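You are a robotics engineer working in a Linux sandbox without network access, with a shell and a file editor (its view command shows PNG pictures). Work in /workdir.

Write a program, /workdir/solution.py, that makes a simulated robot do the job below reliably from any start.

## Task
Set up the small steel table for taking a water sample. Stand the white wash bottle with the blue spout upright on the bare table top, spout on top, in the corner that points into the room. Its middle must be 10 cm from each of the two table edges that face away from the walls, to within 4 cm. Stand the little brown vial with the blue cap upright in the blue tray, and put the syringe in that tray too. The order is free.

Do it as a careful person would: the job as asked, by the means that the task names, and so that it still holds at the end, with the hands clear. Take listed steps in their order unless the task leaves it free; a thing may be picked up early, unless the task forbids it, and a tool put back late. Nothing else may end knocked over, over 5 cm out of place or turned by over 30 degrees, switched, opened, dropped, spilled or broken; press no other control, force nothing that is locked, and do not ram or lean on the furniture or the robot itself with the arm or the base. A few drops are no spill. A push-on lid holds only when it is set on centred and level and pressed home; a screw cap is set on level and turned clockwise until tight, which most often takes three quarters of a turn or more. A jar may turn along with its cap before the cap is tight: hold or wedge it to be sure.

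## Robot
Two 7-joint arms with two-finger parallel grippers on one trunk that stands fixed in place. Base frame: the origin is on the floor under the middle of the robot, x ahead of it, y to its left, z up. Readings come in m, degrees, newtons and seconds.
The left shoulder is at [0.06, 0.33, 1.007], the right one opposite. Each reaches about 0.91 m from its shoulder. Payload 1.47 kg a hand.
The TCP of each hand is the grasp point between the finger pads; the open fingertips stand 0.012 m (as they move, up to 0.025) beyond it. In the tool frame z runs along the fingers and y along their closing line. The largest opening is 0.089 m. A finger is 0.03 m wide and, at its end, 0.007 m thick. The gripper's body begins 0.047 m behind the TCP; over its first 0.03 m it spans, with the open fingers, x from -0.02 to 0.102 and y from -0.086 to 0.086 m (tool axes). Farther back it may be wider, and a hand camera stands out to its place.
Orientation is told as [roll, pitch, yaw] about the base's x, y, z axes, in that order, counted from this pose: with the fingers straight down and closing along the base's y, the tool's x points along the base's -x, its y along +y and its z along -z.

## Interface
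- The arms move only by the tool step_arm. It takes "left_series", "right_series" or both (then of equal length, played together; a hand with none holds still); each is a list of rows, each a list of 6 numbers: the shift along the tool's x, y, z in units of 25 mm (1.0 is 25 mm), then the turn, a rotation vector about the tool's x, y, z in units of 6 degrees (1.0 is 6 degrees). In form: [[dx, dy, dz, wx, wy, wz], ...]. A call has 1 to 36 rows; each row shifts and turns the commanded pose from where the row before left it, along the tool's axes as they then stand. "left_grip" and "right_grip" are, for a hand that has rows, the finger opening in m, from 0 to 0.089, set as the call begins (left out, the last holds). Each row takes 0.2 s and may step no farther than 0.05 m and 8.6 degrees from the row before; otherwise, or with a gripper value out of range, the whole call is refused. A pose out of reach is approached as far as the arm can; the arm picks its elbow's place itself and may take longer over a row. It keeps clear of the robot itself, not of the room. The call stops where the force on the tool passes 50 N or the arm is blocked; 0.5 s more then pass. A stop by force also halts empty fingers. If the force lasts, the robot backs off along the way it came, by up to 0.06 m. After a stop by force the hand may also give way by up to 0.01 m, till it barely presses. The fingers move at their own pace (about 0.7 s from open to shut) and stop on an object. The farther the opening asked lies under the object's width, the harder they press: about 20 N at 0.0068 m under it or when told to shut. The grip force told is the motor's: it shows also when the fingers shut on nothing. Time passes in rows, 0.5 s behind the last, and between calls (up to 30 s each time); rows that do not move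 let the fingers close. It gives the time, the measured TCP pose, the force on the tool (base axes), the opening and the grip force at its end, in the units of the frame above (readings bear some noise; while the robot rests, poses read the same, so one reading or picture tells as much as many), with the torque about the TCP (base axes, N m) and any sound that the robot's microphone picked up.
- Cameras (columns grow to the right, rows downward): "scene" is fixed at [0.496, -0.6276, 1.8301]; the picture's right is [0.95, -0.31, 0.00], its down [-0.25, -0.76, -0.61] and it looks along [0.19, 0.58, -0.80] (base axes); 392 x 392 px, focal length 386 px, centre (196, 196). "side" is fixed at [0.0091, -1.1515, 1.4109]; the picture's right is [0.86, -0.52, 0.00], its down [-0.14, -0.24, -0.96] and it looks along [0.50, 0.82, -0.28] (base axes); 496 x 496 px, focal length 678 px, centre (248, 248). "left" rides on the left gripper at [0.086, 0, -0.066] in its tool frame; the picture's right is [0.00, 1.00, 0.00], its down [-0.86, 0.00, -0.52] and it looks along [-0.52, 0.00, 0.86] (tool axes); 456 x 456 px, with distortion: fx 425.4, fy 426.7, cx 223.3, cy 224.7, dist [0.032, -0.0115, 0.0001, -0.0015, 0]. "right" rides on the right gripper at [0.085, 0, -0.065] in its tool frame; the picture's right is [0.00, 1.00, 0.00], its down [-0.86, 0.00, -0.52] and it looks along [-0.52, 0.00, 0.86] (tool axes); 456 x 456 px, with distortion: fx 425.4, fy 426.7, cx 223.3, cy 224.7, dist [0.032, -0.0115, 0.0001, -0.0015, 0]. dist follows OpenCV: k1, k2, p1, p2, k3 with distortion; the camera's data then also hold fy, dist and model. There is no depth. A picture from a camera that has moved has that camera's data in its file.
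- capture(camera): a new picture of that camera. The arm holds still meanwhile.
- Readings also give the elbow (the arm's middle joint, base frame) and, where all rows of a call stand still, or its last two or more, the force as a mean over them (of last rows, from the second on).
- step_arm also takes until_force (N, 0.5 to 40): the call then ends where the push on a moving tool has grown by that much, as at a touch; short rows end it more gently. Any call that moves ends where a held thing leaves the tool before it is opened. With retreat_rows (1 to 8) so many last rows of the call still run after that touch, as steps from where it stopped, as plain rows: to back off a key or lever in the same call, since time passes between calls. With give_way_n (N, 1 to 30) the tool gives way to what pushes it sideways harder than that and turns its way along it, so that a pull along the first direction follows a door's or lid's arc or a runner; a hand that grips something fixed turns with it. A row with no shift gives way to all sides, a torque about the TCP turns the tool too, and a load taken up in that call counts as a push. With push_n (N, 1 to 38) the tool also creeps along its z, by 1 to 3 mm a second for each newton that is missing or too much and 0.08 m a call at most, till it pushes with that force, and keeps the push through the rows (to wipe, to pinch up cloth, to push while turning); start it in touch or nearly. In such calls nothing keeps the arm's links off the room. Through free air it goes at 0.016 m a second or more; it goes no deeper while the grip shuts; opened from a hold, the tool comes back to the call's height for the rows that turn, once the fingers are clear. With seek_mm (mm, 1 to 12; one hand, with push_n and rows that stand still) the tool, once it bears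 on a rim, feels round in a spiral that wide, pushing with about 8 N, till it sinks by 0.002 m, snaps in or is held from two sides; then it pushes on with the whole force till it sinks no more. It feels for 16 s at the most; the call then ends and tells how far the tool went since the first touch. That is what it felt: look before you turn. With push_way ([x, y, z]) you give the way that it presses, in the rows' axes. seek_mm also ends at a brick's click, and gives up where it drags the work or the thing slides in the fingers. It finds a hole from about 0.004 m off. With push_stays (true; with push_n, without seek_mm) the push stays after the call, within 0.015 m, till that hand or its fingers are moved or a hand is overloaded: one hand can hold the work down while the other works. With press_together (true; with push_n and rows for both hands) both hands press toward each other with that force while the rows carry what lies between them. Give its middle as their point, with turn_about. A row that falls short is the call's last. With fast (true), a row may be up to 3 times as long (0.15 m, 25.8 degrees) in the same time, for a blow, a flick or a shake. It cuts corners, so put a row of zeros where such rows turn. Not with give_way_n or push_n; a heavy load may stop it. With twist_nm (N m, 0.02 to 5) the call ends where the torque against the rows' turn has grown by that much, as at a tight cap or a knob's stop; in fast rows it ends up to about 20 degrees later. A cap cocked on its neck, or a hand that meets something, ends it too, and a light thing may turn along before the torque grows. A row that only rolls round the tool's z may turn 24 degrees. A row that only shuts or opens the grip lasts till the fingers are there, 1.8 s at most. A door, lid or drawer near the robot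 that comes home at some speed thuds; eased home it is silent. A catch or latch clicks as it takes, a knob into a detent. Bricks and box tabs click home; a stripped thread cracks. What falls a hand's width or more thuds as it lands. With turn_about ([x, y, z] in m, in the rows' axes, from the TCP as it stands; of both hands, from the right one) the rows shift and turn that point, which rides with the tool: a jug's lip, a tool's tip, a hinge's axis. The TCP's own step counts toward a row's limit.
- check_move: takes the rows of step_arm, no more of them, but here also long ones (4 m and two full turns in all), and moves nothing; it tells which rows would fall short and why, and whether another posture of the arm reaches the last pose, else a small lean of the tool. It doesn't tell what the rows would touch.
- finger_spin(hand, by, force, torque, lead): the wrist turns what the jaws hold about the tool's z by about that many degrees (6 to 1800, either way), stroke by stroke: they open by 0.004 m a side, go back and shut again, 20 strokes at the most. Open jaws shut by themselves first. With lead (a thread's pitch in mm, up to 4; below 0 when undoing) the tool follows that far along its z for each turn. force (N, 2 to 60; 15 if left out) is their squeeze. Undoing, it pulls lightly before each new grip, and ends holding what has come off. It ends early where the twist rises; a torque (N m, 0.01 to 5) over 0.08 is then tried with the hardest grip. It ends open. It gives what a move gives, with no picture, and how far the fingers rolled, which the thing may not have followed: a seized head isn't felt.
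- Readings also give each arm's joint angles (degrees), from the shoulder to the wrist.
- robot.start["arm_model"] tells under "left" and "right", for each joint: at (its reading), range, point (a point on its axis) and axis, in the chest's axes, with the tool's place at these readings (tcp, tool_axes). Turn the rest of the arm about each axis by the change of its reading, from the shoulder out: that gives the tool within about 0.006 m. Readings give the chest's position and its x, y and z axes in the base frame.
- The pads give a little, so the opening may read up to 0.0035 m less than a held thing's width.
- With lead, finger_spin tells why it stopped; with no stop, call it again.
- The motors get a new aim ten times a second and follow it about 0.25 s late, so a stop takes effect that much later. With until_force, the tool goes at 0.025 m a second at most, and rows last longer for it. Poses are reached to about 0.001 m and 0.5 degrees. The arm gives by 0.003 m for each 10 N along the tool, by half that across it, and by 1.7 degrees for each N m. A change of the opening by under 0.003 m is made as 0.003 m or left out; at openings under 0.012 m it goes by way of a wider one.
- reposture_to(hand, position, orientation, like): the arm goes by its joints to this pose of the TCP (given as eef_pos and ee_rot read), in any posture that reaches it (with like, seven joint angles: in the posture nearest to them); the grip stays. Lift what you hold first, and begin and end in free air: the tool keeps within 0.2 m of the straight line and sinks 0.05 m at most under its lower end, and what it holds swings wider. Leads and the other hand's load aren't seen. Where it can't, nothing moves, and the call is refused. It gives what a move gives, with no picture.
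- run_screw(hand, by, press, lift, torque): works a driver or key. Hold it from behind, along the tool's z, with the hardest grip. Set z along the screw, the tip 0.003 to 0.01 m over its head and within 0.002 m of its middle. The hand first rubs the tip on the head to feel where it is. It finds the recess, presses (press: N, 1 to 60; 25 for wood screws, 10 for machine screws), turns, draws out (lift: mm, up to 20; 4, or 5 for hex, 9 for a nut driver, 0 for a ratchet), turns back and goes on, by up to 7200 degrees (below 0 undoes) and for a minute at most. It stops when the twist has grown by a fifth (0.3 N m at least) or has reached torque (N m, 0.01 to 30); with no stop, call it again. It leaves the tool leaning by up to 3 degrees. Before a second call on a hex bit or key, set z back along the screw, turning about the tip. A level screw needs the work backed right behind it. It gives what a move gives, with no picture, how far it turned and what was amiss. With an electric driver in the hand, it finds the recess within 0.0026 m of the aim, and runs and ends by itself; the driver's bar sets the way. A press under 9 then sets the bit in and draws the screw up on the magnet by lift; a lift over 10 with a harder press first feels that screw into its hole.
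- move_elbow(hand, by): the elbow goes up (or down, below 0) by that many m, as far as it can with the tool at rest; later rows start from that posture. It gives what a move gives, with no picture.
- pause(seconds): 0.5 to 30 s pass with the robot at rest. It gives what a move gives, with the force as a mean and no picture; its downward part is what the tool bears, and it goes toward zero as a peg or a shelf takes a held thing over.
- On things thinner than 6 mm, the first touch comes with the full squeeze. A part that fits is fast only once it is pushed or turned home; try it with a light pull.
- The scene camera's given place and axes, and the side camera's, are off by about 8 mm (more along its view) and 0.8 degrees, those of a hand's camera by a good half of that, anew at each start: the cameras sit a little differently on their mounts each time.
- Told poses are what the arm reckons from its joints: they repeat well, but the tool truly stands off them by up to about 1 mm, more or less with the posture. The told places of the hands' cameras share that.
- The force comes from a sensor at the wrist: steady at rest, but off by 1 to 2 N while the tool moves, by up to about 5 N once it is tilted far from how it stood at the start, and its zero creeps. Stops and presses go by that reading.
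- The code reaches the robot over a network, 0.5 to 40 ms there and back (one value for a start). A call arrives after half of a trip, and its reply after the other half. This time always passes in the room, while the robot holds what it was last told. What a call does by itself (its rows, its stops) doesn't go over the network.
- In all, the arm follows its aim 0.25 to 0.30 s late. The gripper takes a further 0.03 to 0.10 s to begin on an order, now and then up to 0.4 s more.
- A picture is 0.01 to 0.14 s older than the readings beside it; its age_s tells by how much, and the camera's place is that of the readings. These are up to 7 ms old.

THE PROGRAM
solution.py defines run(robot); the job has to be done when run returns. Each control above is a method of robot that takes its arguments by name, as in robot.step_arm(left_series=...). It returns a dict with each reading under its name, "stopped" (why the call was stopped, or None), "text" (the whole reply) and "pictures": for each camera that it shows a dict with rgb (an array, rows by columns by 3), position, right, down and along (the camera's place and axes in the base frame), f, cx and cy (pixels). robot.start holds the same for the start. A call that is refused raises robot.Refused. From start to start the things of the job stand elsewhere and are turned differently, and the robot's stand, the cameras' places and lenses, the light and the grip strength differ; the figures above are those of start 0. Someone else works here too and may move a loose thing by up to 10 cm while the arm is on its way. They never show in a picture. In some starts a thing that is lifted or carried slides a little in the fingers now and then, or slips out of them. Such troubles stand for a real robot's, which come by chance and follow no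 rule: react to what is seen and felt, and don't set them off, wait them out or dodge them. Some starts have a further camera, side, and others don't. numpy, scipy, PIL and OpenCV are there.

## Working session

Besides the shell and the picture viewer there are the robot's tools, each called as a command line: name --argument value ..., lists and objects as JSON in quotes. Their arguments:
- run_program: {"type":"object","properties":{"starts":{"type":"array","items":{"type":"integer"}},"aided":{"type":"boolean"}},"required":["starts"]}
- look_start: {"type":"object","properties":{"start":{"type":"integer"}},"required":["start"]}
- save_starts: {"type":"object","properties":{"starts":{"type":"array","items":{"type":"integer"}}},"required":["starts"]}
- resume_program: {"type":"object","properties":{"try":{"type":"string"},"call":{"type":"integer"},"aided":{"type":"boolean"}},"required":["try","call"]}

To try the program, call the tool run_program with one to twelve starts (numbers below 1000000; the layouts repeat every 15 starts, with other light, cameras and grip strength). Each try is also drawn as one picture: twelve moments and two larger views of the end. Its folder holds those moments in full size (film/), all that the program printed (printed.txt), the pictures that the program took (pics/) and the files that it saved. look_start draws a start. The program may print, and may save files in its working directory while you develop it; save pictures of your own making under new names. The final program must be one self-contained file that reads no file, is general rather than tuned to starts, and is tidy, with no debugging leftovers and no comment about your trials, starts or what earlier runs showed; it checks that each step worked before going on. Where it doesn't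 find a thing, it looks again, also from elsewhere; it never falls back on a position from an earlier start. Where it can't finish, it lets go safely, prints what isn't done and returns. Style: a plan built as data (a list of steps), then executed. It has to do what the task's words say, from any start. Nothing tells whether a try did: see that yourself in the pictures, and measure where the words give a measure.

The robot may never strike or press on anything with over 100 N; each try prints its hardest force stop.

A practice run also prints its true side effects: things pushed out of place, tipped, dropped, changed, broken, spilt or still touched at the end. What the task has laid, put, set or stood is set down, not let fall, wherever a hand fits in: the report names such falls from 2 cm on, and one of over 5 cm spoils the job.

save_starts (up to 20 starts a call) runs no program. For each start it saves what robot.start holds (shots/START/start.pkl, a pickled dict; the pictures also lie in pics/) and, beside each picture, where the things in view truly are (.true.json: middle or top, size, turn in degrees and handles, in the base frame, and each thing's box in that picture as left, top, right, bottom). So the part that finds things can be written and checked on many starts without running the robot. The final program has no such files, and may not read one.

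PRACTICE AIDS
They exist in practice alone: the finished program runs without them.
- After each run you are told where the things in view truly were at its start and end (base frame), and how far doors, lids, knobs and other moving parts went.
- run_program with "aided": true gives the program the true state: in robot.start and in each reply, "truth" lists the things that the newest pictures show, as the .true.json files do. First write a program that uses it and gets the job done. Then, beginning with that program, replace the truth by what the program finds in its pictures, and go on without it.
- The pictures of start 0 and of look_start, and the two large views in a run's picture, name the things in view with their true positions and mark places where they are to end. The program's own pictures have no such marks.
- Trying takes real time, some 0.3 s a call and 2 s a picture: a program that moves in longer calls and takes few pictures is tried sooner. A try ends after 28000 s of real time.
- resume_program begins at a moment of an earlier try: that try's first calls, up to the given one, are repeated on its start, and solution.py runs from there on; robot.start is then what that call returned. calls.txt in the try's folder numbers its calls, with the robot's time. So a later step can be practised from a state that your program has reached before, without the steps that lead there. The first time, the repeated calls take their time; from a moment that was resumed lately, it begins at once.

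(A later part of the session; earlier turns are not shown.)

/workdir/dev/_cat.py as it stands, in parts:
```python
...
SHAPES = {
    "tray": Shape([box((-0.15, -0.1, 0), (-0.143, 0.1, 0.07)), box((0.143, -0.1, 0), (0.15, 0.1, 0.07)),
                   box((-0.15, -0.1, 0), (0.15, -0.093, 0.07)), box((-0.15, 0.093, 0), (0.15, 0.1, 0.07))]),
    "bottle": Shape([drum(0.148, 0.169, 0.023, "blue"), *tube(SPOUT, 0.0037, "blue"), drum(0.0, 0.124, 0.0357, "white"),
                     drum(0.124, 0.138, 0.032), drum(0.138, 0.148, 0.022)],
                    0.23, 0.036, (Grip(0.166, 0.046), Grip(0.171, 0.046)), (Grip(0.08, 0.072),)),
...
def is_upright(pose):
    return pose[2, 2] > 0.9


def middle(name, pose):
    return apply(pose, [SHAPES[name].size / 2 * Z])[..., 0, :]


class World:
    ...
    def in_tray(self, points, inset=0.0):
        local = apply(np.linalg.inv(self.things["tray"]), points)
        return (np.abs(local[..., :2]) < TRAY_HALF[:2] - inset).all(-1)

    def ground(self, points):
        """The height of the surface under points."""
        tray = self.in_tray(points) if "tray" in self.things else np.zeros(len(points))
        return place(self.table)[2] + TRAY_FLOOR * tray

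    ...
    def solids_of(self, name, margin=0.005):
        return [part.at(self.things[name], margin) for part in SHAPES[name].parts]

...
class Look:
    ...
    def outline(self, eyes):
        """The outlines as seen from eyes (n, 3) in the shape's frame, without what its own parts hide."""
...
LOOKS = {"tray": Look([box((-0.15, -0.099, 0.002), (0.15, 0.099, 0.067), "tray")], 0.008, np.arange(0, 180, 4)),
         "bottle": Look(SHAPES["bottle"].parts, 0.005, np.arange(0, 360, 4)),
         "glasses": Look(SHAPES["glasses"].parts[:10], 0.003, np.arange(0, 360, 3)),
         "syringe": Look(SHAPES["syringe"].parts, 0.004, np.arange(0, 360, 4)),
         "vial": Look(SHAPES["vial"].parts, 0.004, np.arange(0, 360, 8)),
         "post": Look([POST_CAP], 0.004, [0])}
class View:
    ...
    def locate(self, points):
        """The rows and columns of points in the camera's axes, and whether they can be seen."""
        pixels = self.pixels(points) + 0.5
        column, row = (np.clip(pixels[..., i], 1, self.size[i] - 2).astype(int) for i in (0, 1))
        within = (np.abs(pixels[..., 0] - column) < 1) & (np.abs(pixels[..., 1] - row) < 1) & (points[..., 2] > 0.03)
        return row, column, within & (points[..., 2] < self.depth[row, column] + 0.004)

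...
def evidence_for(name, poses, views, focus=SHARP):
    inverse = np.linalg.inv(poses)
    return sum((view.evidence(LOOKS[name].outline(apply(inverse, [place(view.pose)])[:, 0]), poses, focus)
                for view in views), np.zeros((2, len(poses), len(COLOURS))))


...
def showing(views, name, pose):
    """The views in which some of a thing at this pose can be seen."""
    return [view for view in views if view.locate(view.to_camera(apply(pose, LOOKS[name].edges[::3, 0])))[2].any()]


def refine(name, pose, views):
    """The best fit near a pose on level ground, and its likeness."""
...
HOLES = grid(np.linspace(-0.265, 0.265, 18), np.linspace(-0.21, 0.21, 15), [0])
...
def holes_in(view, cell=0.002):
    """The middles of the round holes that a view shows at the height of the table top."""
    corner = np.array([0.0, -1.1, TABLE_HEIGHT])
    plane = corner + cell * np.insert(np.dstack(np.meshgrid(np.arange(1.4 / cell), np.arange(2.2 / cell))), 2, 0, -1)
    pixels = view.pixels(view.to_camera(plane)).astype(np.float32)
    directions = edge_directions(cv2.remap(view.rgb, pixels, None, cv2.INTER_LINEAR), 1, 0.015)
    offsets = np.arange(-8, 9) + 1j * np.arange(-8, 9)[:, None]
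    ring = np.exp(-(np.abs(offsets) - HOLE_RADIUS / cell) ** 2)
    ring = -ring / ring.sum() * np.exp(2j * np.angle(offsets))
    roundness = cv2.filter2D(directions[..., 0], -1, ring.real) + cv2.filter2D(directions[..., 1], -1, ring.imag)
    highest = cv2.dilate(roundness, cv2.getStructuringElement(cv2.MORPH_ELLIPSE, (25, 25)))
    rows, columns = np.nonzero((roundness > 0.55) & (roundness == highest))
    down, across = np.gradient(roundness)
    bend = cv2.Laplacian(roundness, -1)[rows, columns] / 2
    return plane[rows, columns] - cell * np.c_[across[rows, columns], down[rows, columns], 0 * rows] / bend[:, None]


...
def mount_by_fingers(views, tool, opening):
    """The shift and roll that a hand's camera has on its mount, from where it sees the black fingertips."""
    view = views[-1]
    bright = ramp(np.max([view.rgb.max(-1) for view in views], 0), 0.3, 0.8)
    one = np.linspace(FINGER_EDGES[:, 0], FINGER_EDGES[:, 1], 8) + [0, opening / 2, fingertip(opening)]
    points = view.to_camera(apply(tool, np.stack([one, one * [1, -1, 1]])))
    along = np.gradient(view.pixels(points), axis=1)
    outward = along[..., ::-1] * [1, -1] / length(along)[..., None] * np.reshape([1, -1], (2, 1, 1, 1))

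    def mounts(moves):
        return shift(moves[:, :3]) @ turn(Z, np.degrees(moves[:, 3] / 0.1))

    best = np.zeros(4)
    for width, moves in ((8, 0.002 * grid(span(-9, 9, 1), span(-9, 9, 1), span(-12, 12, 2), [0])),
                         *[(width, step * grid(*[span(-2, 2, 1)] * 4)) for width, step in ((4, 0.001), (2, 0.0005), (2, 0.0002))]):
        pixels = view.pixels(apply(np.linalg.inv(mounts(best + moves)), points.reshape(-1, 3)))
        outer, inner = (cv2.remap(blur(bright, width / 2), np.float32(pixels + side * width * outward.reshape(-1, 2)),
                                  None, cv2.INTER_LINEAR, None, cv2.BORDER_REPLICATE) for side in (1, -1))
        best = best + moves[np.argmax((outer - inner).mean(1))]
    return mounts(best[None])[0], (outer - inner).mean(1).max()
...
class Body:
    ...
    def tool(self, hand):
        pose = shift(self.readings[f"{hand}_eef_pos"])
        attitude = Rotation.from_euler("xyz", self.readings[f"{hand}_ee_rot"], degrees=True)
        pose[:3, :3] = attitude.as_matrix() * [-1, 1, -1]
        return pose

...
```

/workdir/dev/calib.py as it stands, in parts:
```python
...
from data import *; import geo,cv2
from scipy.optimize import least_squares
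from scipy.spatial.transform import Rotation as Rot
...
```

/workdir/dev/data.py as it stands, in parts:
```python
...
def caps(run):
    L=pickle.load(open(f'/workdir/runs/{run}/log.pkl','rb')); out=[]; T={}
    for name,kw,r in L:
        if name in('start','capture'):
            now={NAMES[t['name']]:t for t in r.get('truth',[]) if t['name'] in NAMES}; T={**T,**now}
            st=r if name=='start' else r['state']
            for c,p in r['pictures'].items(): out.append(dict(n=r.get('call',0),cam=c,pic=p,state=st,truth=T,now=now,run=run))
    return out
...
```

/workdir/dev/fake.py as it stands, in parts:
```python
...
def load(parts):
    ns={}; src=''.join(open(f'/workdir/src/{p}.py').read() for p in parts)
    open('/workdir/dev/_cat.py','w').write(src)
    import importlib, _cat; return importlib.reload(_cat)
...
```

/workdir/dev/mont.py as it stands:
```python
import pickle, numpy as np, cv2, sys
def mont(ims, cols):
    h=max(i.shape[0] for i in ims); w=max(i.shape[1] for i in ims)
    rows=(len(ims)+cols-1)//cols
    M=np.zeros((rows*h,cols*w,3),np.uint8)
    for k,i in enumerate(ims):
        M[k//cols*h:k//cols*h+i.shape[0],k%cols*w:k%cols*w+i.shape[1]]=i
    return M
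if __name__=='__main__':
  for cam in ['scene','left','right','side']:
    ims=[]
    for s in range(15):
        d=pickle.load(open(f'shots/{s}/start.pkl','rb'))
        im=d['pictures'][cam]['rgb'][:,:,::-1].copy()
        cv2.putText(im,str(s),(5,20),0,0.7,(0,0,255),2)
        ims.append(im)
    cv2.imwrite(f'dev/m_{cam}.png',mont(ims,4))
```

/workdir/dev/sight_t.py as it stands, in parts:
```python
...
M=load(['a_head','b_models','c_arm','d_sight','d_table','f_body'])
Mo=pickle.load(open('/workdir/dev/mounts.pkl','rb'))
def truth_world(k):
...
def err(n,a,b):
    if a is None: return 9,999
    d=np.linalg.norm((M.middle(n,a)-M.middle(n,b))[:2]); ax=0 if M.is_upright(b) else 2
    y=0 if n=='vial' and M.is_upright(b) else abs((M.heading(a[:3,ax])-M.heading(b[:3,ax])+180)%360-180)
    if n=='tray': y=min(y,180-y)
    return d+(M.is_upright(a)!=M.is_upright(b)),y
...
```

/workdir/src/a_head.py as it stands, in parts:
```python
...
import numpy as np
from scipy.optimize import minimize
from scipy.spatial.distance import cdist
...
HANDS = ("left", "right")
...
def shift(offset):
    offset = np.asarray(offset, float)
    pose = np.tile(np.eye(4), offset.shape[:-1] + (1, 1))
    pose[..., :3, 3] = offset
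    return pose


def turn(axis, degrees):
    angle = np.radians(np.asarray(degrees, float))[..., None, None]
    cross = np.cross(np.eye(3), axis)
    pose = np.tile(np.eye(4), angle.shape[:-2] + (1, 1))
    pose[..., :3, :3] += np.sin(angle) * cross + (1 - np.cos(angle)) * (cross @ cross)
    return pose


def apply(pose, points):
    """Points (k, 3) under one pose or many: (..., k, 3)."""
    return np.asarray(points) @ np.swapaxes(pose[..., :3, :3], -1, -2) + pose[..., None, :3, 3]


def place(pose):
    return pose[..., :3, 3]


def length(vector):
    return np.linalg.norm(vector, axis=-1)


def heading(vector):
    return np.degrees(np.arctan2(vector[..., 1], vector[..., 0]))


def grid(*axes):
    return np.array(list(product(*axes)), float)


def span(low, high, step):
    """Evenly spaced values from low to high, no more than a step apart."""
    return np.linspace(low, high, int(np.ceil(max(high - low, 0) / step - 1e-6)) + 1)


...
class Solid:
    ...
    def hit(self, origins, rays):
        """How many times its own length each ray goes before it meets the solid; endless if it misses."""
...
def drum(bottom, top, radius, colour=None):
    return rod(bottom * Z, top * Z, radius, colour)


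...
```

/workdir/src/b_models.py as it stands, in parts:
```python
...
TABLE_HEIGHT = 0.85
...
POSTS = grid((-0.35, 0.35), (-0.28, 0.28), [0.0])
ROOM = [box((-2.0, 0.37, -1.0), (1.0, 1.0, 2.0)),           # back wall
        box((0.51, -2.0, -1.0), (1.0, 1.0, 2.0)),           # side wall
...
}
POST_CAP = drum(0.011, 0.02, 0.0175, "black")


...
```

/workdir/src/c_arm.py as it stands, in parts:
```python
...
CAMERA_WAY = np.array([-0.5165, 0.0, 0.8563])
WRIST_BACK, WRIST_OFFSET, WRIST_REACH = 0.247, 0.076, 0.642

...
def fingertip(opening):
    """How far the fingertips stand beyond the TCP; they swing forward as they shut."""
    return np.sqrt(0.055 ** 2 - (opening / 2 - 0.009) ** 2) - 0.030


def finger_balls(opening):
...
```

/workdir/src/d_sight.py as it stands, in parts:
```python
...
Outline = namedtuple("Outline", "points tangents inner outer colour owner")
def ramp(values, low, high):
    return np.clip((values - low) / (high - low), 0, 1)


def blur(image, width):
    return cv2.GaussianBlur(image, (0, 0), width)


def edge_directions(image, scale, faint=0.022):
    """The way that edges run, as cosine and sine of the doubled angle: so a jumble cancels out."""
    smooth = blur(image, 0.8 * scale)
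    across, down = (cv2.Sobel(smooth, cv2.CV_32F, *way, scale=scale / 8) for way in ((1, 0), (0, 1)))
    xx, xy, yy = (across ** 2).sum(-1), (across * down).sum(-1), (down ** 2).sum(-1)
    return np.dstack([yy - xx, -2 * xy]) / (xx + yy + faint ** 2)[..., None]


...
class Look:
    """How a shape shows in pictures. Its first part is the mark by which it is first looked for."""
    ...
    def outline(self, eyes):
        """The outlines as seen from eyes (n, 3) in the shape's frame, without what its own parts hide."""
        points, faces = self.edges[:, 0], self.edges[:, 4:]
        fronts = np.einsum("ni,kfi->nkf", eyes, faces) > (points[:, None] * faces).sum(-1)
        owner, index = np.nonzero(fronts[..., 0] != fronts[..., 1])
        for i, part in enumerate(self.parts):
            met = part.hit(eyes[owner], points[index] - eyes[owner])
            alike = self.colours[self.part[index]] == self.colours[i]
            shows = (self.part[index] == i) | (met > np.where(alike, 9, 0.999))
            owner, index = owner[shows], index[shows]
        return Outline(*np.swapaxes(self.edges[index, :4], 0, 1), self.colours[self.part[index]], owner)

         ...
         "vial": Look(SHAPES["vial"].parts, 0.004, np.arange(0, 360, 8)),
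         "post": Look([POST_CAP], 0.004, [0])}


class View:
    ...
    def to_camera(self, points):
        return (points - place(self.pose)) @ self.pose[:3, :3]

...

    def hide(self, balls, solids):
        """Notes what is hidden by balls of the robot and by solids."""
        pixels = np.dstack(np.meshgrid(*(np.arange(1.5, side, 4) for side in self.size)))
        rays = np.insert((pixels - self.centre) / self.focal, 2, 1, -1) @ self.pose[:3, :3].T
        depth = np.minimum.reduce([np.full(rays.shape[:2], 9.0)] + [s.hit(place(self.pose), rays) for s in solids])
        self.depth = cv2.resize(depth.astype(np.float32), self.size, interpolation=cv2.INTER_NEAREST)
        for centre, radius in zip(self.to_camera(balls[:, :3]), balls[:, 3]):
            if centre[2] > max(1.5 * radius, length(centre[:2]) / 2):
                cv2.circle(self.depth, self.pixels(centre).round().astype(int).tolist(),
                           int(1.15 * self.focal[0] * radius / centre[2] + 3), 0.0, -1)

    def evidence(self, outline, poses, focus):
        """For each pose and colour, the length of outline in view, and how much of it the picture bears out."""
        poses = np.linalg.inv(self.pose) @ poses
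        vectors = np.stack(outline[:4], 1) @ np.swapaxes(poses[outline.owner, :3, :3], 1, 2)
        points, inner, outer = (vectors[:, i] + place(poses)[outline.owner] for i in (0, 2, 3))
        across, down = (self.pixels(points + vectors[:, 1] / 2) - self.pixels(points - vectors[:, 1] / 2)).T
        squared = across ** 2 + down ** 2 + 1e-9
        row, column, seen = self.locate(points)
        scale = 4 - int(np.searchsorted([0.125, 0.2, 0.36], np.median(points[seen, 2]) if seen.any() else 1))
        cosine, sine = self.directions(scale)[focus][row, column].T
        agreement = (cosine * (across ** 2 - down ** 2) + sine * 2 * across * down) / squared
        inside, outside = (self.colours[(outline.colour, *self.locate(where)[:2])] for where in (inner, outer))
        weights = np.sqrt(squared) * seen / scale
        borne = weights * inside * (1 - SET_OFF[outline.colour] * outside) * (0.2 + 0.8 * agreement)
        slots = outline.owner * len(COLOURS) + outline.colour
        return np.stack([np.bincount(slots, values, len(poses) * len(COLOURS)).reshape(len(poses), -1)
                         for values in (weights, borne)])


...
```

```bash
cd /workdir && cat > src/d_table.py <<'E'
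class HandView(View):
    """A view from a hand's camera, which has the hand's own fingers in the way."""

    def __init__(self, picture, hand, tool, opening):
        super().__init__(picture)
        self.hand, self.tool, self.opening, self.told = hand, tool, opening, self.pose

    def hide(self, solids):
        """Notes what the fingers and these solids hide."""
        pixels = np.dstack(np.meshgrid(*(np.arange(1.5, side, 4) for side in self.size)))
        rays = np.insert((pixels - self.centre) / self.focal, 2, 1, -1) @ self.pose[:3, :3].T
        depth = np.minimum.reduce([np.full(rays.shape[:2], 9.0)] + [s.hit(place(self.pose), rays) for s in solids])
        self.depth = cv2.resize(depth.astype(np.float32), self.size, interpolation=cv2.INTER_NEAREST)
        balls = finger_balls(self.opening)
        for centre, radius in zip(self.to_camera(apply(self.tool, balls[:, :3])), balls[:, 3]):
            if centre[2] > max(1.5 * radius, length(centre[:2]) / 2):
                cv2.circle(self.depth, self.pixels(centre).round().astype(int).tolist(),
                           int(1.15 * self.focal[0] * radius / centre[2] + 3), 0.0, -1)


def holes_in(view, cell=0.002):
    """The middles of the round holes that a view shows at the height of the table top."""
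    corner = np.array([0.0, -1.1, TABLE_HEIGHT])
    plane = corner + cell * np.insert(np.dstack(np.meshgrid(np.arange(1.4 / cell), np.arange(2.2 / cell))), 2, 0, -1)
    pixels = view.pixels(view.to_camera(plane)).astype(np.float32)
    directions = edge_directions(cv2.remap(view.rgb, pixels, None, cv2.INTER_LINEAR), 1, 0.015)
    offsets = np.arange(-8, 9) + 1j * np.arange(-8, 9)[:, None]
    ring = np.exp(-(np.abs(offsets) - HOLE_RADIUS / cell) ** 2)
    ring = -ring / ring.sum() * np.exp(2j * np.angle(offsets))
    roundness = cv2.filter2D(directions[..., 0], -1, ring.real) + cv2.filter2D(directions[..., 1], -1, ring.imag)
    highest = cv2.dilate(roundness, cv2.getStructuringElement(cv2.MORPH_ELLIPSE, (25, 25)))
    peaks = np.nonzero((roundness > 0.55) & (roundness == highest))
    down, across = np.gradient(roundness)
    bend = np.minimum(cv2.Laplacian(roundness, -1)[peaks] / 2, -1e-3)
    return plane[peaks] - cell * np.c_[across[peaks] / bend, down[peaks] / bend, 0 * bend]


def table_around(sightings):
    """The table's pose from the holes that several views show, measured from the rows nearest to the robot."""
    ways, holes = [], []
    for points in sightings:
        first, second = np.nonzero(np.abs(cdist(points, points) - HOLE_PITCH) < 0.003)
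        ways += list(heading(points[second] - points[first]))
        holes += list(points[np.bincount(first, minlength=len(points)) >= 2])
    if len(holes) < 20:
        return None
    yaw = np.angle(np.exp(4j * np.radians(ways)).sum(), deg=True) / 4
    yaw += 90 * np.floor((heading(np.mean(holes, 0)) - yaw) / 90)
    low, high = np.sort(apply(turn(Z, -yaw), holes), 0)[[1, -2]]
    return turn(Z, yaw) @ shift(np.maximum(low + HOLES.max(0), (low + high) / 2))


def mount_by_fingers(views):
    """The shift and roll that a hand's camera has on its mount, from where it sees the black fingertips."""
    view = views[-1]
    bright = ramp(np.max([view.rgb.max(-1) for view in views], 0), 0.3, 0.8)
    one = np.linspace(*FINGERTIP_EDGES.swapaxes(0, 1), 8) + [0, view.opening / 2, fingertip(view.opening)]
    points = apply(np.linalg.inv(view.told) @ view.tool, np.stack([one, one * [1, -1, 1]]))
    along = np.gradient(view.pixels(points), axis=1)
    outward = (along[..., ::-1] * np.reshape([1, -1, -1, 1], (2, 1, 1, 2)) / length(along)[..., None]).reshape(-1, 2)
    coarse, fine = grid(span(-9, 9, 1), span(-9, 9, 1), span(-12, 12, 2), [0]), grid(*[span(-2, 2, 1)] * 4)
    mount = np.eye(4)
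    for width, moves in ((8, 0.002 * coarse), (4, 0.001 * fine), (2, 0.0005 * fine), (2, 0.0002 * fine)):
        mounts = mount @ shift(moves[:, :3]) @ turn(Z, 500 * moves[:, 3])
        pixels = view.pixels(apply(np.linalg.inv(mounts), points.reshape(-1, 3)))
        outer, inner = (cv2.remap(blur(bright, width / 2), np.float32(pixels + side * width * outward), None,
                                  cv2.INTER_LINEAR, None, cv2.BORDER_REPLICATE) for side in (1, -1))
        mount = mounts[np.argmax((outer - inner).sum(1))]
    return mount


def settle(table, views, sightings):
    """The table's pose, and each camera's tilt about its fingertips, that bring the holes onto their grid."""
    def unpack(values):
        tilts = {}
        for hand, tilt in zip(HANDS, values[3:].reshape(2, 3)):
            tilts[hand] = shift(FINGERTIPS_SEEN) @ turn(X, tilt[0]) @ turn(Y, tilt[1]) @ turn(Z, tilt[2])
            tilts[hand] = tilts[hand] @ shift(-FINGERTIPS_SEEN)
        return table @ shift(0.01 * values[:3] * [1, 1, 0]) @ turn(Z, values[2]), tilts

    def misfit(values):
        pose, tilts = unpack(values)
        errors = [0.5 * values[3:] / np.tile([0.5, 0.5, 0.15], 2)]
        for view, points in zip(views, sightings):
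            camera = np.linalg.inv(pose) @ view.pose @ tilts[view.hand]
            rays = view.to_camera(points) @ camera[:3, :3].T
            holes = place(camera) - rays * place(camera)[2] / rays[:, 2:]
            errors.append((holes - HOLES[cdist(holes, HOLES).argmin(1)])[:, :2].ravel() / 0.002)
        return np.concatenate(errors)

    rough = least_squares(misfit, np.zeros(9), loss="cauchy", f_scale=4.0)
    settle.fit = least_squares(misfit, rough.x, loss="cauchy", f_scale=0.5)
    return unpack(settle.fit.x)


E
python3 - <<'E'
p='/workdir/src/d_sight.py'; s=open(p).read()
a=s.index("    def hide(self, balls, solids):"); b=s.index("    def evidence(self")
s=s[:a]+s[b:]
s=s.replace(''',
         "post": Look([POST_CAP], 0.004, [0])}''','}')
s=s.rstrip()+"\n\n\n"
open(p,'w').write(s)
p='/workdir/src/b_models.py'; s=open(p).read()
s=s.replace('''POST_CAP = drum(0.011, 0.02, 0.0175, "black")\n''','')
s=s.replace('''ROOM = [''','''HOLES = grid(np.linspace(-0.265, 0.265, 18), np.linspace(-0.21, 0.21, 15), [0.0])
HOLE_RADIUS, HOLE_PITCH = 0.01, 0.0306
ROOM = [''')
open(p,'w').write(s)
p='/workdir/src/c_arm.py'; s=open(p).read()
s=s.replace('''WRIST_BACK, WRIST_OFFSET''','''FINGERTIPS_SEEN = np.array([0.0, 0.03, 0.113])       # the point between them, in the camera's axes
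# The edges by which a fingertip shows in that camera, from the middle of the tip's inner edge.
FINGERTIP_EDGES = np.array([((-0.0148, 0, -0.016), (-0.0148, 0, -0.003)), ((-0.012, 0, -0.001), (0.012, 0, -0.001)),
                            ((0.015, 0.0025, -0.0013), (0.015, 0.0072, -0.0013)),
                            ((0.015, 0.0076, -0.003), (0.015, 0.0076, -0.017))])
WRIST_BACK, WRIST_OFFSET''',1)
open(p,'w').write(s)
p='/workdir/src/a_head.py'; s=open(p).read()
s=s.replace("import minimize","import least_squares")
open(p,'w').write(s)
E
cd dev && cat >> sight_t.py <<'E'
def hand_view(k):
    h=k['cam']; t,R=geo.tool(k['state'],h); T=M.shift(t); T[:3,:3]=R
    return M.HandView(k['pic'],h,T,k['state'][h+'_gripper_width'])
E
cat > dbg2.py <<'E'
from sight_t import *
out={}
for run in AIDED:
    C=[k for k in caps(run) if k['cam'] in M.HANDS]; Vs=[hand_view(k) for k in C[:6]]; W=truth_world(C[5]); t=time.time()
    mo={h:M.mount_by_fingers([v for v in Vs if v.hand==h]) for h in M.HANDS}
    for v in Vs: v.pose=v.told@mo[v.hand]
    S=[M.holes_in(v) for v in Vs]; T0=M.table_around(S); T,ti=M.settle(T0,Vs,S); t=time.time()-t
    line=f'{run[4:]:7} '
    for E in (T0,T):
        D=np.linalg.inv(W.table)@E; line+=f'| {D[0,3]*1000:5.1f} {D[1,3]*1000:5.1f} {M.heading(D[:3,0]):5.2f} '
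    for h in M.HANDS:
        m=mo[h]@ti[h]; out[run,h]=m; line+=f'| {(m[:3,3]-Mo[run,h][:3])*1000} {Rot.from_matrix(m[:3,:3]).as_rotvec(degrees=True)-np.degrees(Mo[run,h][3:])}'
    np.set_printoptions(precision=1); print(line,f'med {np.median(abs(M.settle.fit.fun))*2:.2f}mm {t:.1f}s')
pickle.dump(out,open('mounts2.pkl','wb'))
E
python3 dbg2.py
```

```text
start0  |  -2.1  -0.5  0.09 |  -0.5   0.7 -0.23 | [-3.9679 -1.1796  2.8654] [-0.161   0.3413  0.0739]| [0.9713 1.0564 1.5962] [ 0.0676 -0.0929  0.0103] med 0.66mm 1.2s
start1  |   2.9   1.4  0.12 |   0.2   1.0  0.16 | [-0.4 -0.4  1.4] [-0.1 -0.  -0.1]| [ 2.5 -5.5 -0.8] [-0.5 -0.3  0. ] med 0.45mm 1.1s
start2  |  -1.9  -0.3  0.04 |  -1.0  -0.9 -0.03 | [ 0.2 -0.1  2.6] [-0.1 -0.   0.1]| [-1.7  0.2  1. ] [-0.1  0.2 -0.1] med 0.48mm 1.1s
start3  |  -1.2  -3.6 -0.01 |  -0.8  -0.9 -0.06 | [-0.   1.1  2.4] [0.1 0.1 0.1]| [-0.   3.5  1.7] [0.3 0.  0. ] med 0.59mm 1.1s
start4  |   0.1  -0.8  0.06 |   0.7  -0.6  0.21 | [0.8 0.7 1. ] [ 0.1 -0.1 -0.1]| [ 1.9 -0.7  0.7] [-0.1 -0.2 -0.1] med 0.46mm 1.1s
start5  |   4.3  -0.3  0.12 |   1.2  -0.3  0.01 | [ 0.9 -0.3 -0.9] [ 0.  -0.1  0. ]| [5.3 0.1 0. ] [-0.  -0.5  0.2] med 0.42mm 1.0s
start6  |  -0.8  -1.8  0.23 |  -0.1  -1.3 -0.10 | [-1.7 -1.   1. ] [-0.1  0.2  0.2]| [0.4 1.3 2. ] [ 0.1 -0.  -0.1] med 0.41mm 1.1s
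start7  |   0.2  -3.1 -0.04 |   1.3  -1.5 -0.11 | [-0.3  0.3  0.6] [0.  0.1 0.2]| [5.6 2.5 2.5] [ 0.1 -0.5  0.3] med 0.45mm 1.0s
start8  |  -0.1   1.5  0.07 |  -0.7   1.2  0.25 | [0.1 0.1 1.7] [ 0.  -0.1 -0.3]| [-1.9 -2.8 -4.1] [-0.1  0.2 -0.1] med 0.56mm 1.1s
start9  |  -0.1   0.0  0.07 |  -0.2   0.6 -0.08 | [-1.   0.9  0.7] [0.1 0.  0.1]| [ 0.7 -0.9  1.1] [-0.1 -0.1 -0. ] med 0.33mm 1.0s
start10 |   0.1  -0.7 -0.08 |  -0.9   1.0  0.18 | [ 1.  -0.2  0.4] [-0.  -0.1 -0.2]| [-5.1 -0.7 -3.5] [ 0.   0.5 -0.1] med 0.77mm 1.2s
start11 |   0.5  -0.5 -0.05 |   0.5   0.1  0.09 | [ 0.1  0.5 -0.2] [ 0. -0. -0.]| [ 1.4  1.3 -0.4] [ 0.1 -0.1  0. ] med 0.37mm 1.1s
start12 |   0.6  -0.1 -0.04 |   0.4   0.8  0.23 | [ 0.5 -0.5  0.5] [-0.  -0.1 -0.2]| [ 1.3 -4.  -0.7] [-0.3 -0.1 -0.1] med 0.42mm 1.0s
```

```bash
cd /workdir
cd dev && python3 - <<'E'
s=open('sight_t.py').read()
s+='''
Mo2=pickle.load(open('/workdir/dev/mounts2.pkl','rb'))
def cal_view(k):
    V=hand_view(k); V.pose=V.told@Mo2[k['run'],k['cam']]; return V
def others(W,n): return [s for m in W.things if m!=n and m!='glasses' for s in W.solids_of(m,0)]
'''
open('sight_t.py','w').write(s)
E
cat > track_t.py <<'E'
from sight_t import *
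rows=[]; rng=np.random.default_rng(0)
for run in AIDED:
    for k in [k for k in caps(run) if k['cam'] in M.HANDS][2:45]:
        V=cal_view(k); W=truth_world(k); held=k['state'][k['cam']+'_finger_force']>8
        for n in W.things:
            if n not in k['now']: continue
            T=W.things[n]
            if n in('vial','bottle','syringe'):
                z=M.middle(n,T)[2]-W.ground([M.middle(n,T)])[0]-(M.SHAPES[n].size/2 if M.is_upright(T) else M.SHAPES[n].girth)
                if abs(z)>0.003: continue
            V.hide(others(W,n))
            if not M.showing([V],n,T): continue
            P0=M.shift(np.r_[rng.normal(0,0.002,2),0])@T
            P,sc=M.refine(n,P0,[V]); ev=M.evidence_for(n,P[None],[V]); d,y=err(n,P,T)
            a=rng.uniform(0,6.28); Pw=M.shift(rng.uniform(0.03,0.08)*np.array([np.cos(a),np.sin(a),0]))@T
            Pw,scw=M.refine(n,Pw,[V]) if M.showing([V],n,Pw) else (Pw,0); seenw=M.evidence_for(n,Pw[None],[V])[0].sum()
            rows.append(dict(run=run,call=k['n'],n=n,held=held,dist=np.linalg.norm(M.middle(n,T)-V.pose[:3,3]),tray=n!='tray' and bool(W.in_tray([M.middle(n,T)])[0]),sc=sc,seen=ev[0].sum(),d=d,y=y,scw=scw,seenw=seenw,dw=err(n,Pw,T)[0]))
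pickle.dump(rows,open('track.pkl','wb'))
E
time python3 track_t.py; cat > track_s.py <<'E'
import pickle,numpy as np
R=pickle.load(open('track.pkl','rb'))
q=lambda v,p:' '.join(f'{x:.2f}' for x in np.percentile(v,p)) if len(v) else '-'
for n in ('vial','syringe','bottle','tray','glasses'):
  for tray in (False,True):
    for lo,hi in ((0,0.14),(0.14,0.24),(0.24,0.4),(0.4,2)):
        r=[x for x in R if x['n']==n and x['tray']==tray and lo<=x['dist']<hi and x['seen']>40]
        if r: print(f"{n:7} {'T' if tray else ' '} {lo:.2f} N{len(r):3} sc {q([x['sc'] for x in r],[0,10,50])} err {q([x['d']*1000 for x in r],[50,90,100])} yaw {q([x['y'] for x in r],[90,100])} seen {np.percentile([x['seen'] for x in r],[10,50]).round()} wrong {q([x['scw'] for x in r if x['dw']>0.02],[50,90,100])}")
E
python3 track_s.py
```

```text
vial      0.00 N 14 sc 0.42 0.50 0.58 err 1.44 5.83 7.42 yaw 0.00 0.00 seen [ 86. 129.] wrong 0.13 0.38 0.44
vial      0.14 N 17 sc 0.50 0.52 0.61 err 2.96 4.28 5.17 yaw 0.00 0.00 seen [74. 83.] wrong 0.10 0.22 0.48
vial      0.24 N 16 sc 0.41 0.41 0.55 err 2.32 5.60 5.95 yaw 0.00 0.00 seen [54. 69.] wrong 0.09 0.11 0.13
vial      0.40 N 28 sc 0.37 0.43 0.53 err 1.85 3.58 5.66 yaw 0.00 0.00 seen [ 85. 125.] wrong 0.08 0.25 0.33
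vial    T 0.00 N 11 sc 0.22 0.23 0.36 err 3.15 5.49 6.34 yaw 0.00 0.00 seen [78. 91.] wrong 0.13 0.31 0.39
vial    T 0.14 N 11 sc 0.28 0.29 0.43 err 1.93 3.75 4.04 yaw 0.00 0.00 seen [76. 96.] wrong 0.16 0.19 0.29
vial    T 0.40 N 20 sc 0.44 0.48 0.59 err 2.29 5.38 6.22 yaw 0.00 0.00 seen [112. 174.] wrong 0.11 0.24 0.48
syringe   0.00 N 16 sc 0.51 0.60 0.68 err 1.08 2.05 3.96 yaw 1.54 1.91 seen [208. 237.] wrong 0.24 0.43 0.48
syringe   0.14 N 19 sc 0.54 0.56 0.71 err 1.03 1.71 2.19 yaw 1.44 1.67 seen [265. 277.] wrong 0.18 0.27 0.36
syringe   0.24 N 13 sc 0.59 0.68 0.76 err 0.96 1.51 2.47 yaw 1.08 1.10 seen [214. 394.] wrong 0.14 0.23 0.26
syringe   0.40 N 28 sc 0.52 0.63 0.71 err 1.24 3.94 4.27 yaw 1.55 2.84 seen [262. 335.] wrong 0.17 0.25 0.48
syringe T 0.00 N 14 sc 0.62 0.64 0.72 err 0.81 1.62 2.42 yaw 2.10 3.03 seen [171. 206.] wrong 0.16 0.30 0.39
syringe T 0.14 N 36 sc 0.54 0.65 0.73 err 0.90 1.92 2.70 yaw 0.99 1.44 seen [132. 276.] wrong 0.11 0.32 0.46
syringe T 0.24 N  5 sc 0.30 0.39 0.54 err 0.96 2.95 3.67 yaw 3.66 4.08 seen [ 81. 202.] wrong 0.06 0.09 0.10
syringe T 0.40 N 26 sc 0.30 0.46 0.55 err 2.34 4.48 12.61 yaw 3.85 6.99 seen [ 70. 220.] wrong 0.15 0.24 0.36
bottle    0.00 N  4 sc 0.57 0.61 0.72 err 1.79 2.32 2.54 yaw 82.25 85.61 seen [ 79. 147.] wrong 0.40 0.42 0.42
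bottle    0.14 N 59 sc 0.42 0.61 0.77 err 1.47 2.56 5.53 yaw 96.60 140.26 seen [114. 224.] wrong 0.19 0.33 0.50
bottle    0.24 N 41 sc 0.58 0.72 0.78 err 1.39 2.17 3.40 yaw 106.50 138.80 seen [190. 235.] wrong 0.11 0.26 0.45
bottle    0.40 N  9 sc 0.76 0.79 0.82 err 1.94 2.78 2.96 yaw 63.02 66.00 seen [127. 211.] wrong 0.23 0.45 0.55
tray      0.14 N 30 sc 0.64 0.80 0.88 err 3.55 8.09 17.21 yaw 2.10 4.00 seen [56. 90.] wrong 0.27 0.67 0.91
tray      0.24 N 31 sc 0.41 0.56 0.82 err 3.80 6.16 18.58 yaw 1.46 4.78 seen [ 62. 131.] wrong 0.20 0.58 0.76
tray      0.40 N140 sc 0.50 0.67 0.81 err 3.37 8.21 13.50 yaw 1.92 3.50 seen [ 90. 345.] wrong 0.21 0.49 0.67
glasses   0.24 N 10 sc 0.65 0.77 0.81 err 2.89 3.84 4.29 yaw 1.87 1.87 seen [182. 468.] wrong 0.04 0.24 0.31
glasses   0.40 N 35 sc 0.58 0.68 0.79 err 2.59 3.95 12.48 yaw 1.12 2.81 seen [414. 733.] wrong 0.07 0.20 0.33
real	1m12.114s
user	1m12.213s
sys	0m0.724s
```

```bash
cd /workdir/dev && cat > dbg.py <<'E'
from sight_t import *
from mont import mont
R=pickle.load(open('track.pkl','rb')); n=sys.argv[1]
sel=[x for x in R if x['n']==n and eval(sys.argv[2])]; sel=sel[::max(1,len(sel)//12)][:12]; ims=[]
for x in sel:
    k=[k for k in caps(x['run']) if k['n']==x['call']][0]; V=cal_view(k); W=truth_world(k); V.hide(others(W,n)); T=W.things[n]
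    P,sc=M.refine(n,T,[V]); c=V.pixels(V.to_camera(M.middle(n,T)+[0,0,0.07*(n=='bottle')])); half=(0.05 if n=='vial' else 0.09)*425/x['dist']; z=180/half
    A=np.array([[z,0,180-z*c[0]],[0,z,180-z*c[1]]]); im=cv2.warpAffine(np.clip(V.rgb[:,:,::-1]*140,0,255).astype(np.uint8),A,(360,360),flags=cv2.INTER_CUBIC)
    for pose,col in ((T,(0,255,0)),(P,(0,0,255))):
        o=M.LOOKS[n].outline(M.apply(np.linalg.inv(pose),[V.pose[:3,3]])); Q=V.to_camera(M.apply(pose,o.points))
        for uv,s in zip(V.pixels(Q),V.locate(Q)[2]):
            if s: cv2.circle(im,tuple((A@np.r_[uv,1]).round().astype(int).tolist()),1,col,-1)
    cv2.putText(im,f"{x['run'][9:]}#{x['call']} {sc:.2f} d{x['dist']:.2f}",(3,15),0,0.5,(0,0,255),1); ims.append(im)
cv2.imwrite('v.png',mont(ims,4))
E
python3 dbg.py vial "x['seen']>40 and x['sc']<0.56 and x['dist']<0.3"
```

```text
(no output)
```

View /workdir/dev/v.png

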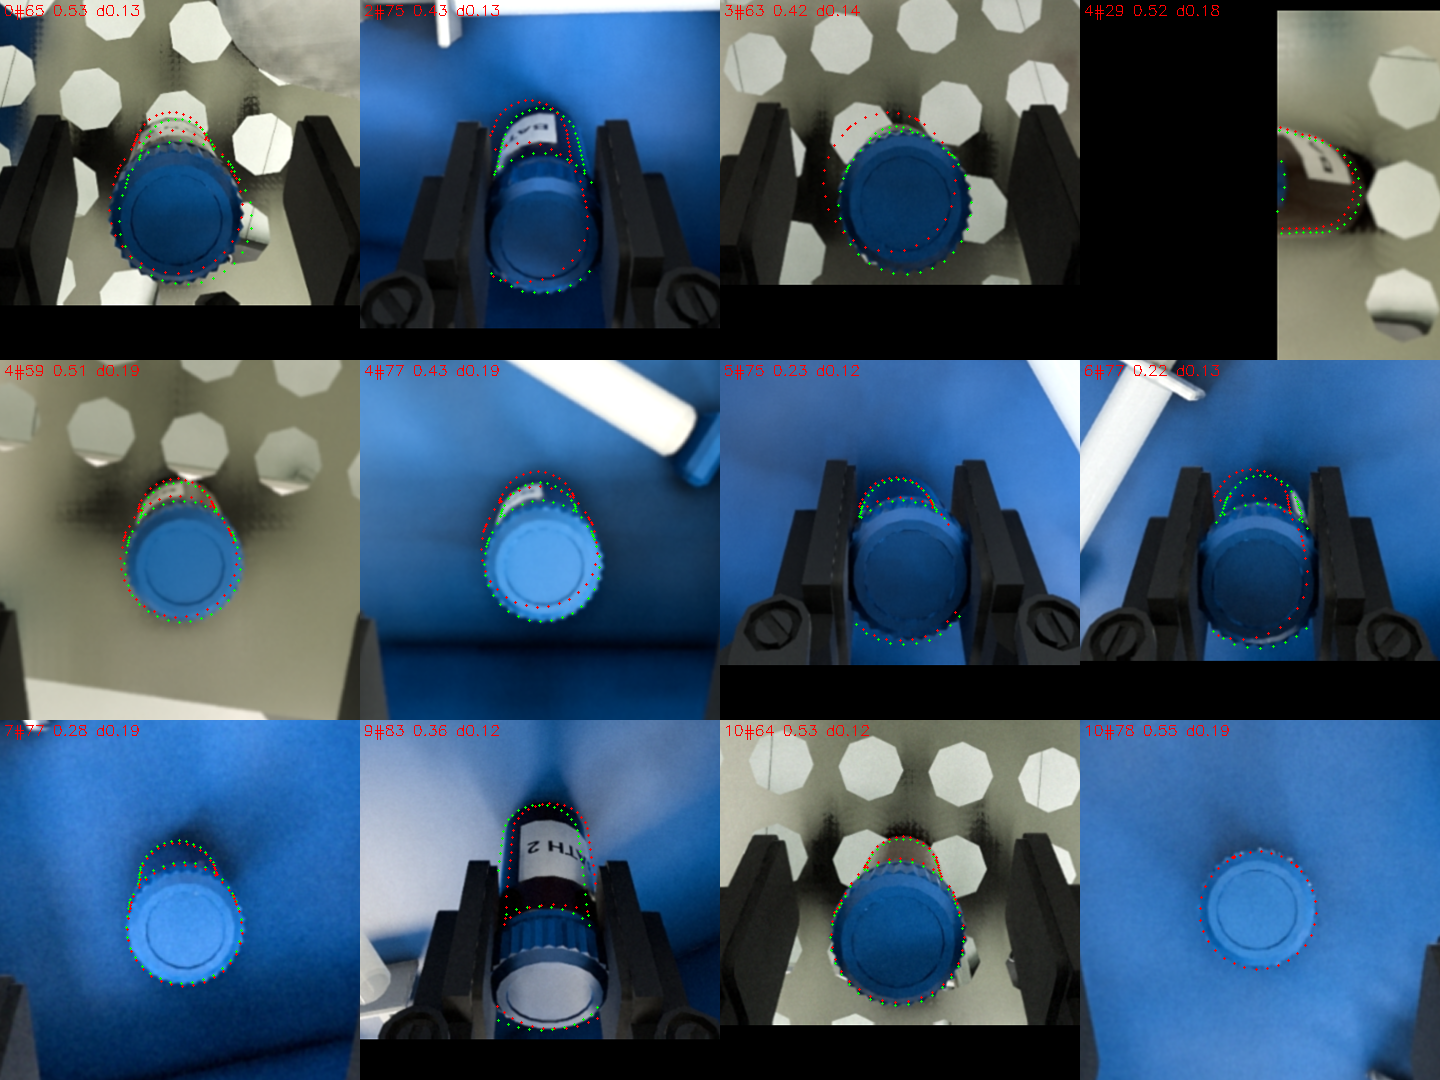

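```bash
cd /workdir && python3 - <<'E'
p='/workdir/src/d_sight.py'; s=open(p).read()
old=s[s.index("        for i, part in enumerate(self.parts):\n            met"):s.index("        return Outline(*np")]
new='''        for i, part in enumerate(self.parts):
            alike = self.colours[self.part[index]] == self.colours[i]
            met = part.hit(eyes[owner], self.edges[index, np.where(alike, 0, 2)] - eyes[owner])
            shows = (self.part[index] == i) | (met > np.where(alike, 9, 1))
            owner, index = owner[shows], index[shows]
'''
s=s.replace(old,new); open(p,'w').write(s)
E
cd dev && python3 track_t.py && python3 track_s.py | grep -v -e tray -e glasses; python3 dbg.py bottle "x['seen']>40 and x['y']>30"
```

```text
vial      0.00 N 14 sc 0.58 0.60 0.67 err 1.17 2.17 7.42 yaw 0.00 0.00 seen [ 86. 113.] wrong 0.14 0.38 0.44
vial      0.14 N 17 sc 0.52 0.59 0.73 err 0.84 2.02 2.83 yaw 0.00 0.00 seen [75. 78.] wrong 0.09 0.23 0.48
vial      0.24 N 16 sc 0.58 0.66 0.75 err 1.11 2.52 3.71 yaw 0.00 0.00 seen [54. 56.] wrong 0.07 0.13 0.20
vial      0.40 N 28 sc 0.43 0.44 0.64 err 1.21 2.63 3.42 yaw 0.00 0.00 seen [ 78. 104.] wrong 0.07 0.17 0.33
vial    T 0.00 N 11 sc 0.30 0.36 0.46 err 2.81 5.49 11.79 yaw 0.00 0.00 seen [54. 78.] wrong 0.18 0.31 0.39
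vial    T 0.14 N 11 sc 0.40 0.42 0.58 err 1.10 3.53 3.66 yaw 0.00 0.00 seen [76. 77.] wrong 0.19 0.31 0.32
vial    T 0.40 N 20 sc 0.43 0.44 0.57 err 2.37 4.64 7.34 yaw 0.00 0.00 seen [118. 178.] wrong 0.13 0.24 0.40
syringe   0.00 N 16 sc 0.48 0.61 0.69 err 1.08 2.05 4.59 yaw 1.54 1.91 seen [208. 240.] wrong 0.21 0.39 0.48
syringe   0.14 N 19 sc 0.55 0.57 0.71 err 1.03 1.71 2.19 yaw 1.16 1.67 seen [268. 280.] wrong 0.17 0.27 0.36
syringe   0.24 N 13 sc 0.60 0.68 0.76 err 0.96 1.51 2.47 yaw 1.08 1.10 seen [220. 402.] wrong 0.13 0.23 0.27
syringe   0.40 N 28 sc 0.52 0.64 0.71 err 1.24 3.94 4.27 yaw 1.55 2.84 seen [262. 338.] wrong 0.17 0.23 0.48
syringe T 0.00 N 14 sc 0.64 0.66 0.73 err 0.97 1.48 2.42 yaw 2.10 3.03 seen [171. 206.] wrong 0.16 0.30 0.39
syringe T 0.14 N 36 sc 0.54 0.65 0.73 err 1.06 1.92 2.70 yaw 0.96 1.92 seen [132. 281.] wrong 0.11 0.32 0.46
syringe T 0.24 N  5 sc 0.30 0.39 0.53 err 1.02 2.95 3.67 yaw 3.66 4.08 seen [ 81. 214.] wrong 0.06 0.09 0.10
syringe T 0.40 N 26 sc 0.31 0.46 0.56 err 2.15 4.50 12.61 yaw 3.85 6.99 seen [ 80. 222.] wrong 0.13 0.24 0.36
bottle    0.00 N  4 sc 0.57 0.62 0.75 err 1.79 2.32 2.54 yaw 61.09 74.41 seen [ 79. 137.] wrong 0.40 0.42 0.42
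bottle    0.14 N 59 sc 0.53 0.67 0.78 err 1.43 3.21 4.69 yaw 92.09 140.99 seen [110. 193.] wrong 0.20 0.33 0.67
bottle    0.24 N 41 sc 0.68 0.78 0.83 err 1.54 2.26 3.74 yaw 73.53 137.63 seen [134. 200.] wrong 0.12 0.29 0.45
bottle    0.40 N  9 sc 0.76 0.80 0.82 err 2.01 3.19 3.82 yaw 64.52 73.50 seen [127. 185.] wrong 0.23 0.43 0.45
```

View /workdir/dev/v.png

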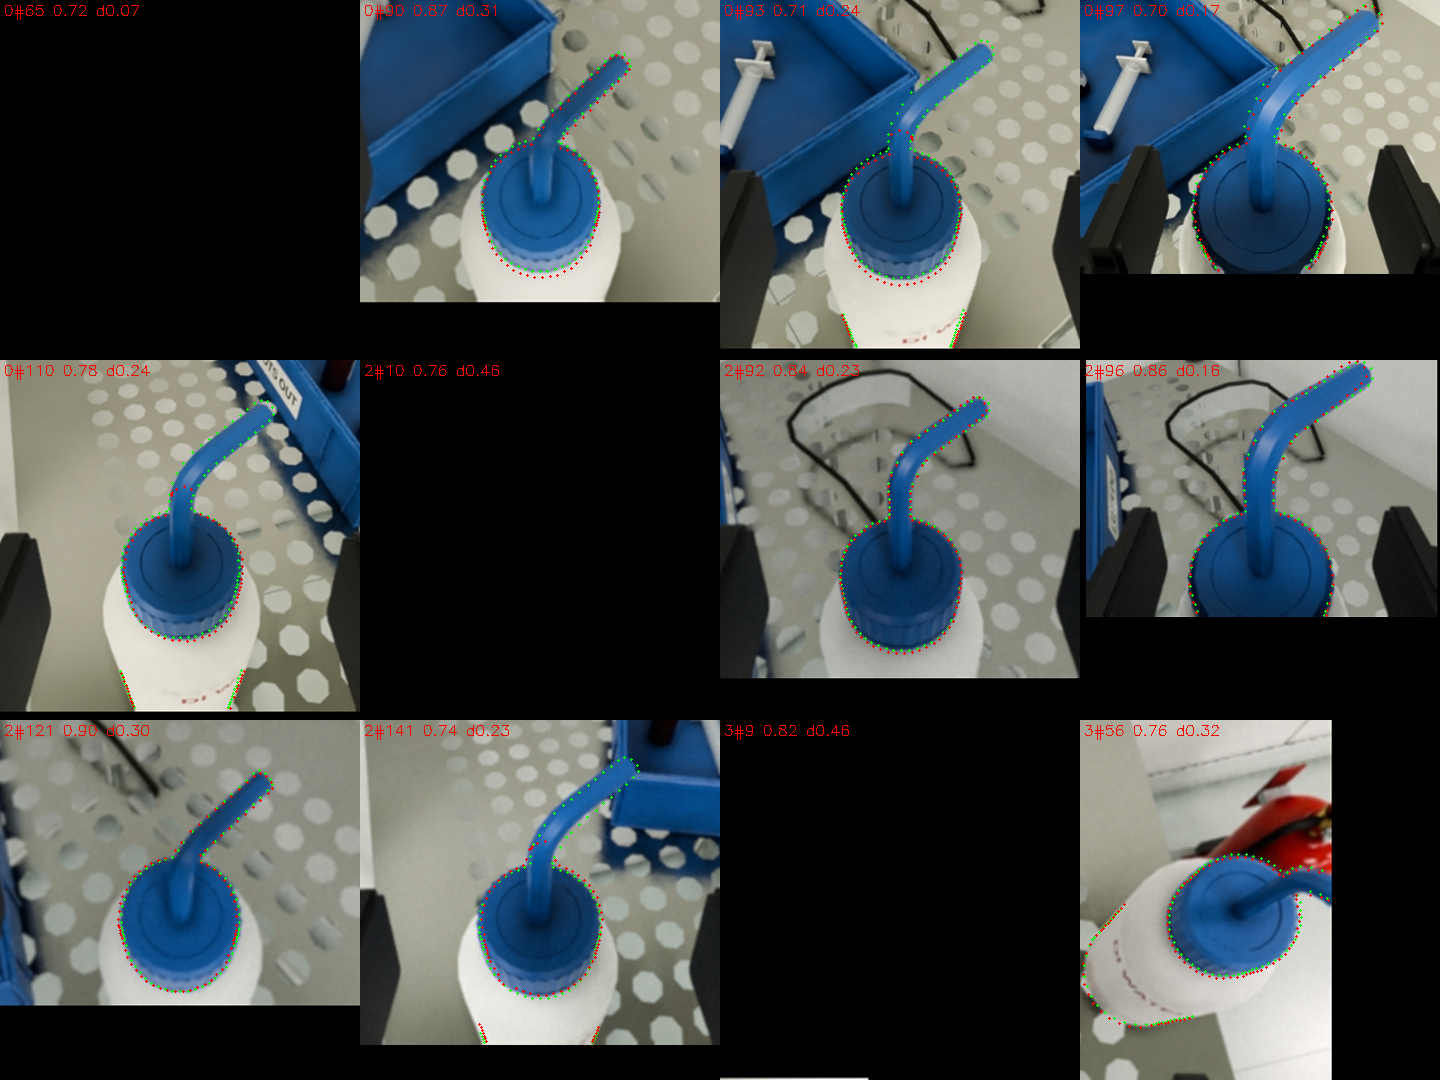

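```bash
cd /workdir && for i in 1 2 3 4 5 6 7 8 9 10 11 12; do echo "== $i tray:$(grep -c 'truth tray' runs/007_start$i/printed.txt) glasses:$(grep -c 'truth glasses' runs/007_start$i/printed.txt) $(grep -h SETBACK runs/007_start$i/printed.txt | sort | uniq -c | cut -c1-110 | tr '\n' ';')"; done; grep -n -B9 -A3 'has been moved' runs/007_start*/printed.txt | cut -c1-170 | head -50
```

```text
== 1 tray:1 glasses:1 
== 2 tray:1 glasses:1       1 SETBACK the right hand didn't get there: stopped in row 1 (right hand): the held thing left the tool; ;
== 3 tray:1 glasses:1 
== 4 tray:1 glasses:1       1 SETBACK the right hand didn't get there: stopped in row 27 (right hand): the held thing left the tool;;
== 5 tray:1 glasses:1 
== 6 tray:1 glasses:1 
== 7 tray:1 glasses:1 
== 8 tray:1 glasses:1 
== 9 tray:1 glasses:1       6 SETBACK the left hand didn't get there: it fell short;
== 10 tray:1 glasses:1 
== 11 tray:1 glasses:1       1 SETBACK the left hand didn't get there: stopped in row 11 (left hand): the held thing left the tool; t;      1 SETBACK the syringe has been moved;
== 12 tray:1 glasses:1 
runs/007_start11/printed.txt-16-      truth syringe [0.638, 0.243, 0.861] -168.0 0 [0.85, 0.872]
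runs/007_start11/printed.txt-17-SETBACK the left hand didn't get there: stopped in row 11 (left hand): the held thing left the tool; the commanded pose is now the measure
runs/007_start11/printed.txt-18-    #45 t51.0 left {'left_grip': 0.046} w 0.0456 g 0.0 F [-0.4, -0.2, -0.5]  
runs/007_start11/printed.txt-19-    #51 t60.0 left {'left_grip': 0.089} w 0.0884 g 0.0 F [-0.2, -0.3, -0.2]  
runs/007_start11/printed.txt-20-TRANSFER syringe tray left 1.69 tilt 10.0
runs/007_start11/printed.txt-21-    #53 t67.2 left {'left_grip': 0.034} w 0.0344 g 0.1 F [-0.2, -0.4, -0.3]  
runs/007_start11/printed.txt-22-    #62 t76.4 left {'until_force': 8.0} w 0.0344 g 0.1 F [-0.3, -0.2, -0.3]  
runs/007_start11/printed.txt-23-      truth syringe [0.713, 0.281, 0.861] -167.0 0 [0.85, 0.872]
runs/007_start11/printed.txt-24-    #65 t77.2 left {'left_grip': 0.034} w 0.0344 g 0.1 F [-0.3, -0.2, -0.2]  
runs/007_start11/printed.txt:25:SETBACK the syringe has been moved
runs/007_start11/printed.txt-26-    #70 t81.5 left {'left_grip': 0.034} w 0.0344 g 0.1 F [-0.3, -0.3, -0.5]  
runs/007_start11/printed.txt-27-    #76 t89.1 left {'left_grip': 0.089} w 0.0888 g 0.0 F [-0.4, -0.5, 0.0]  
runs/007_start11/printed.txt-28-TRANSFER syringe tray left 1.87 tilt 20.0
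```

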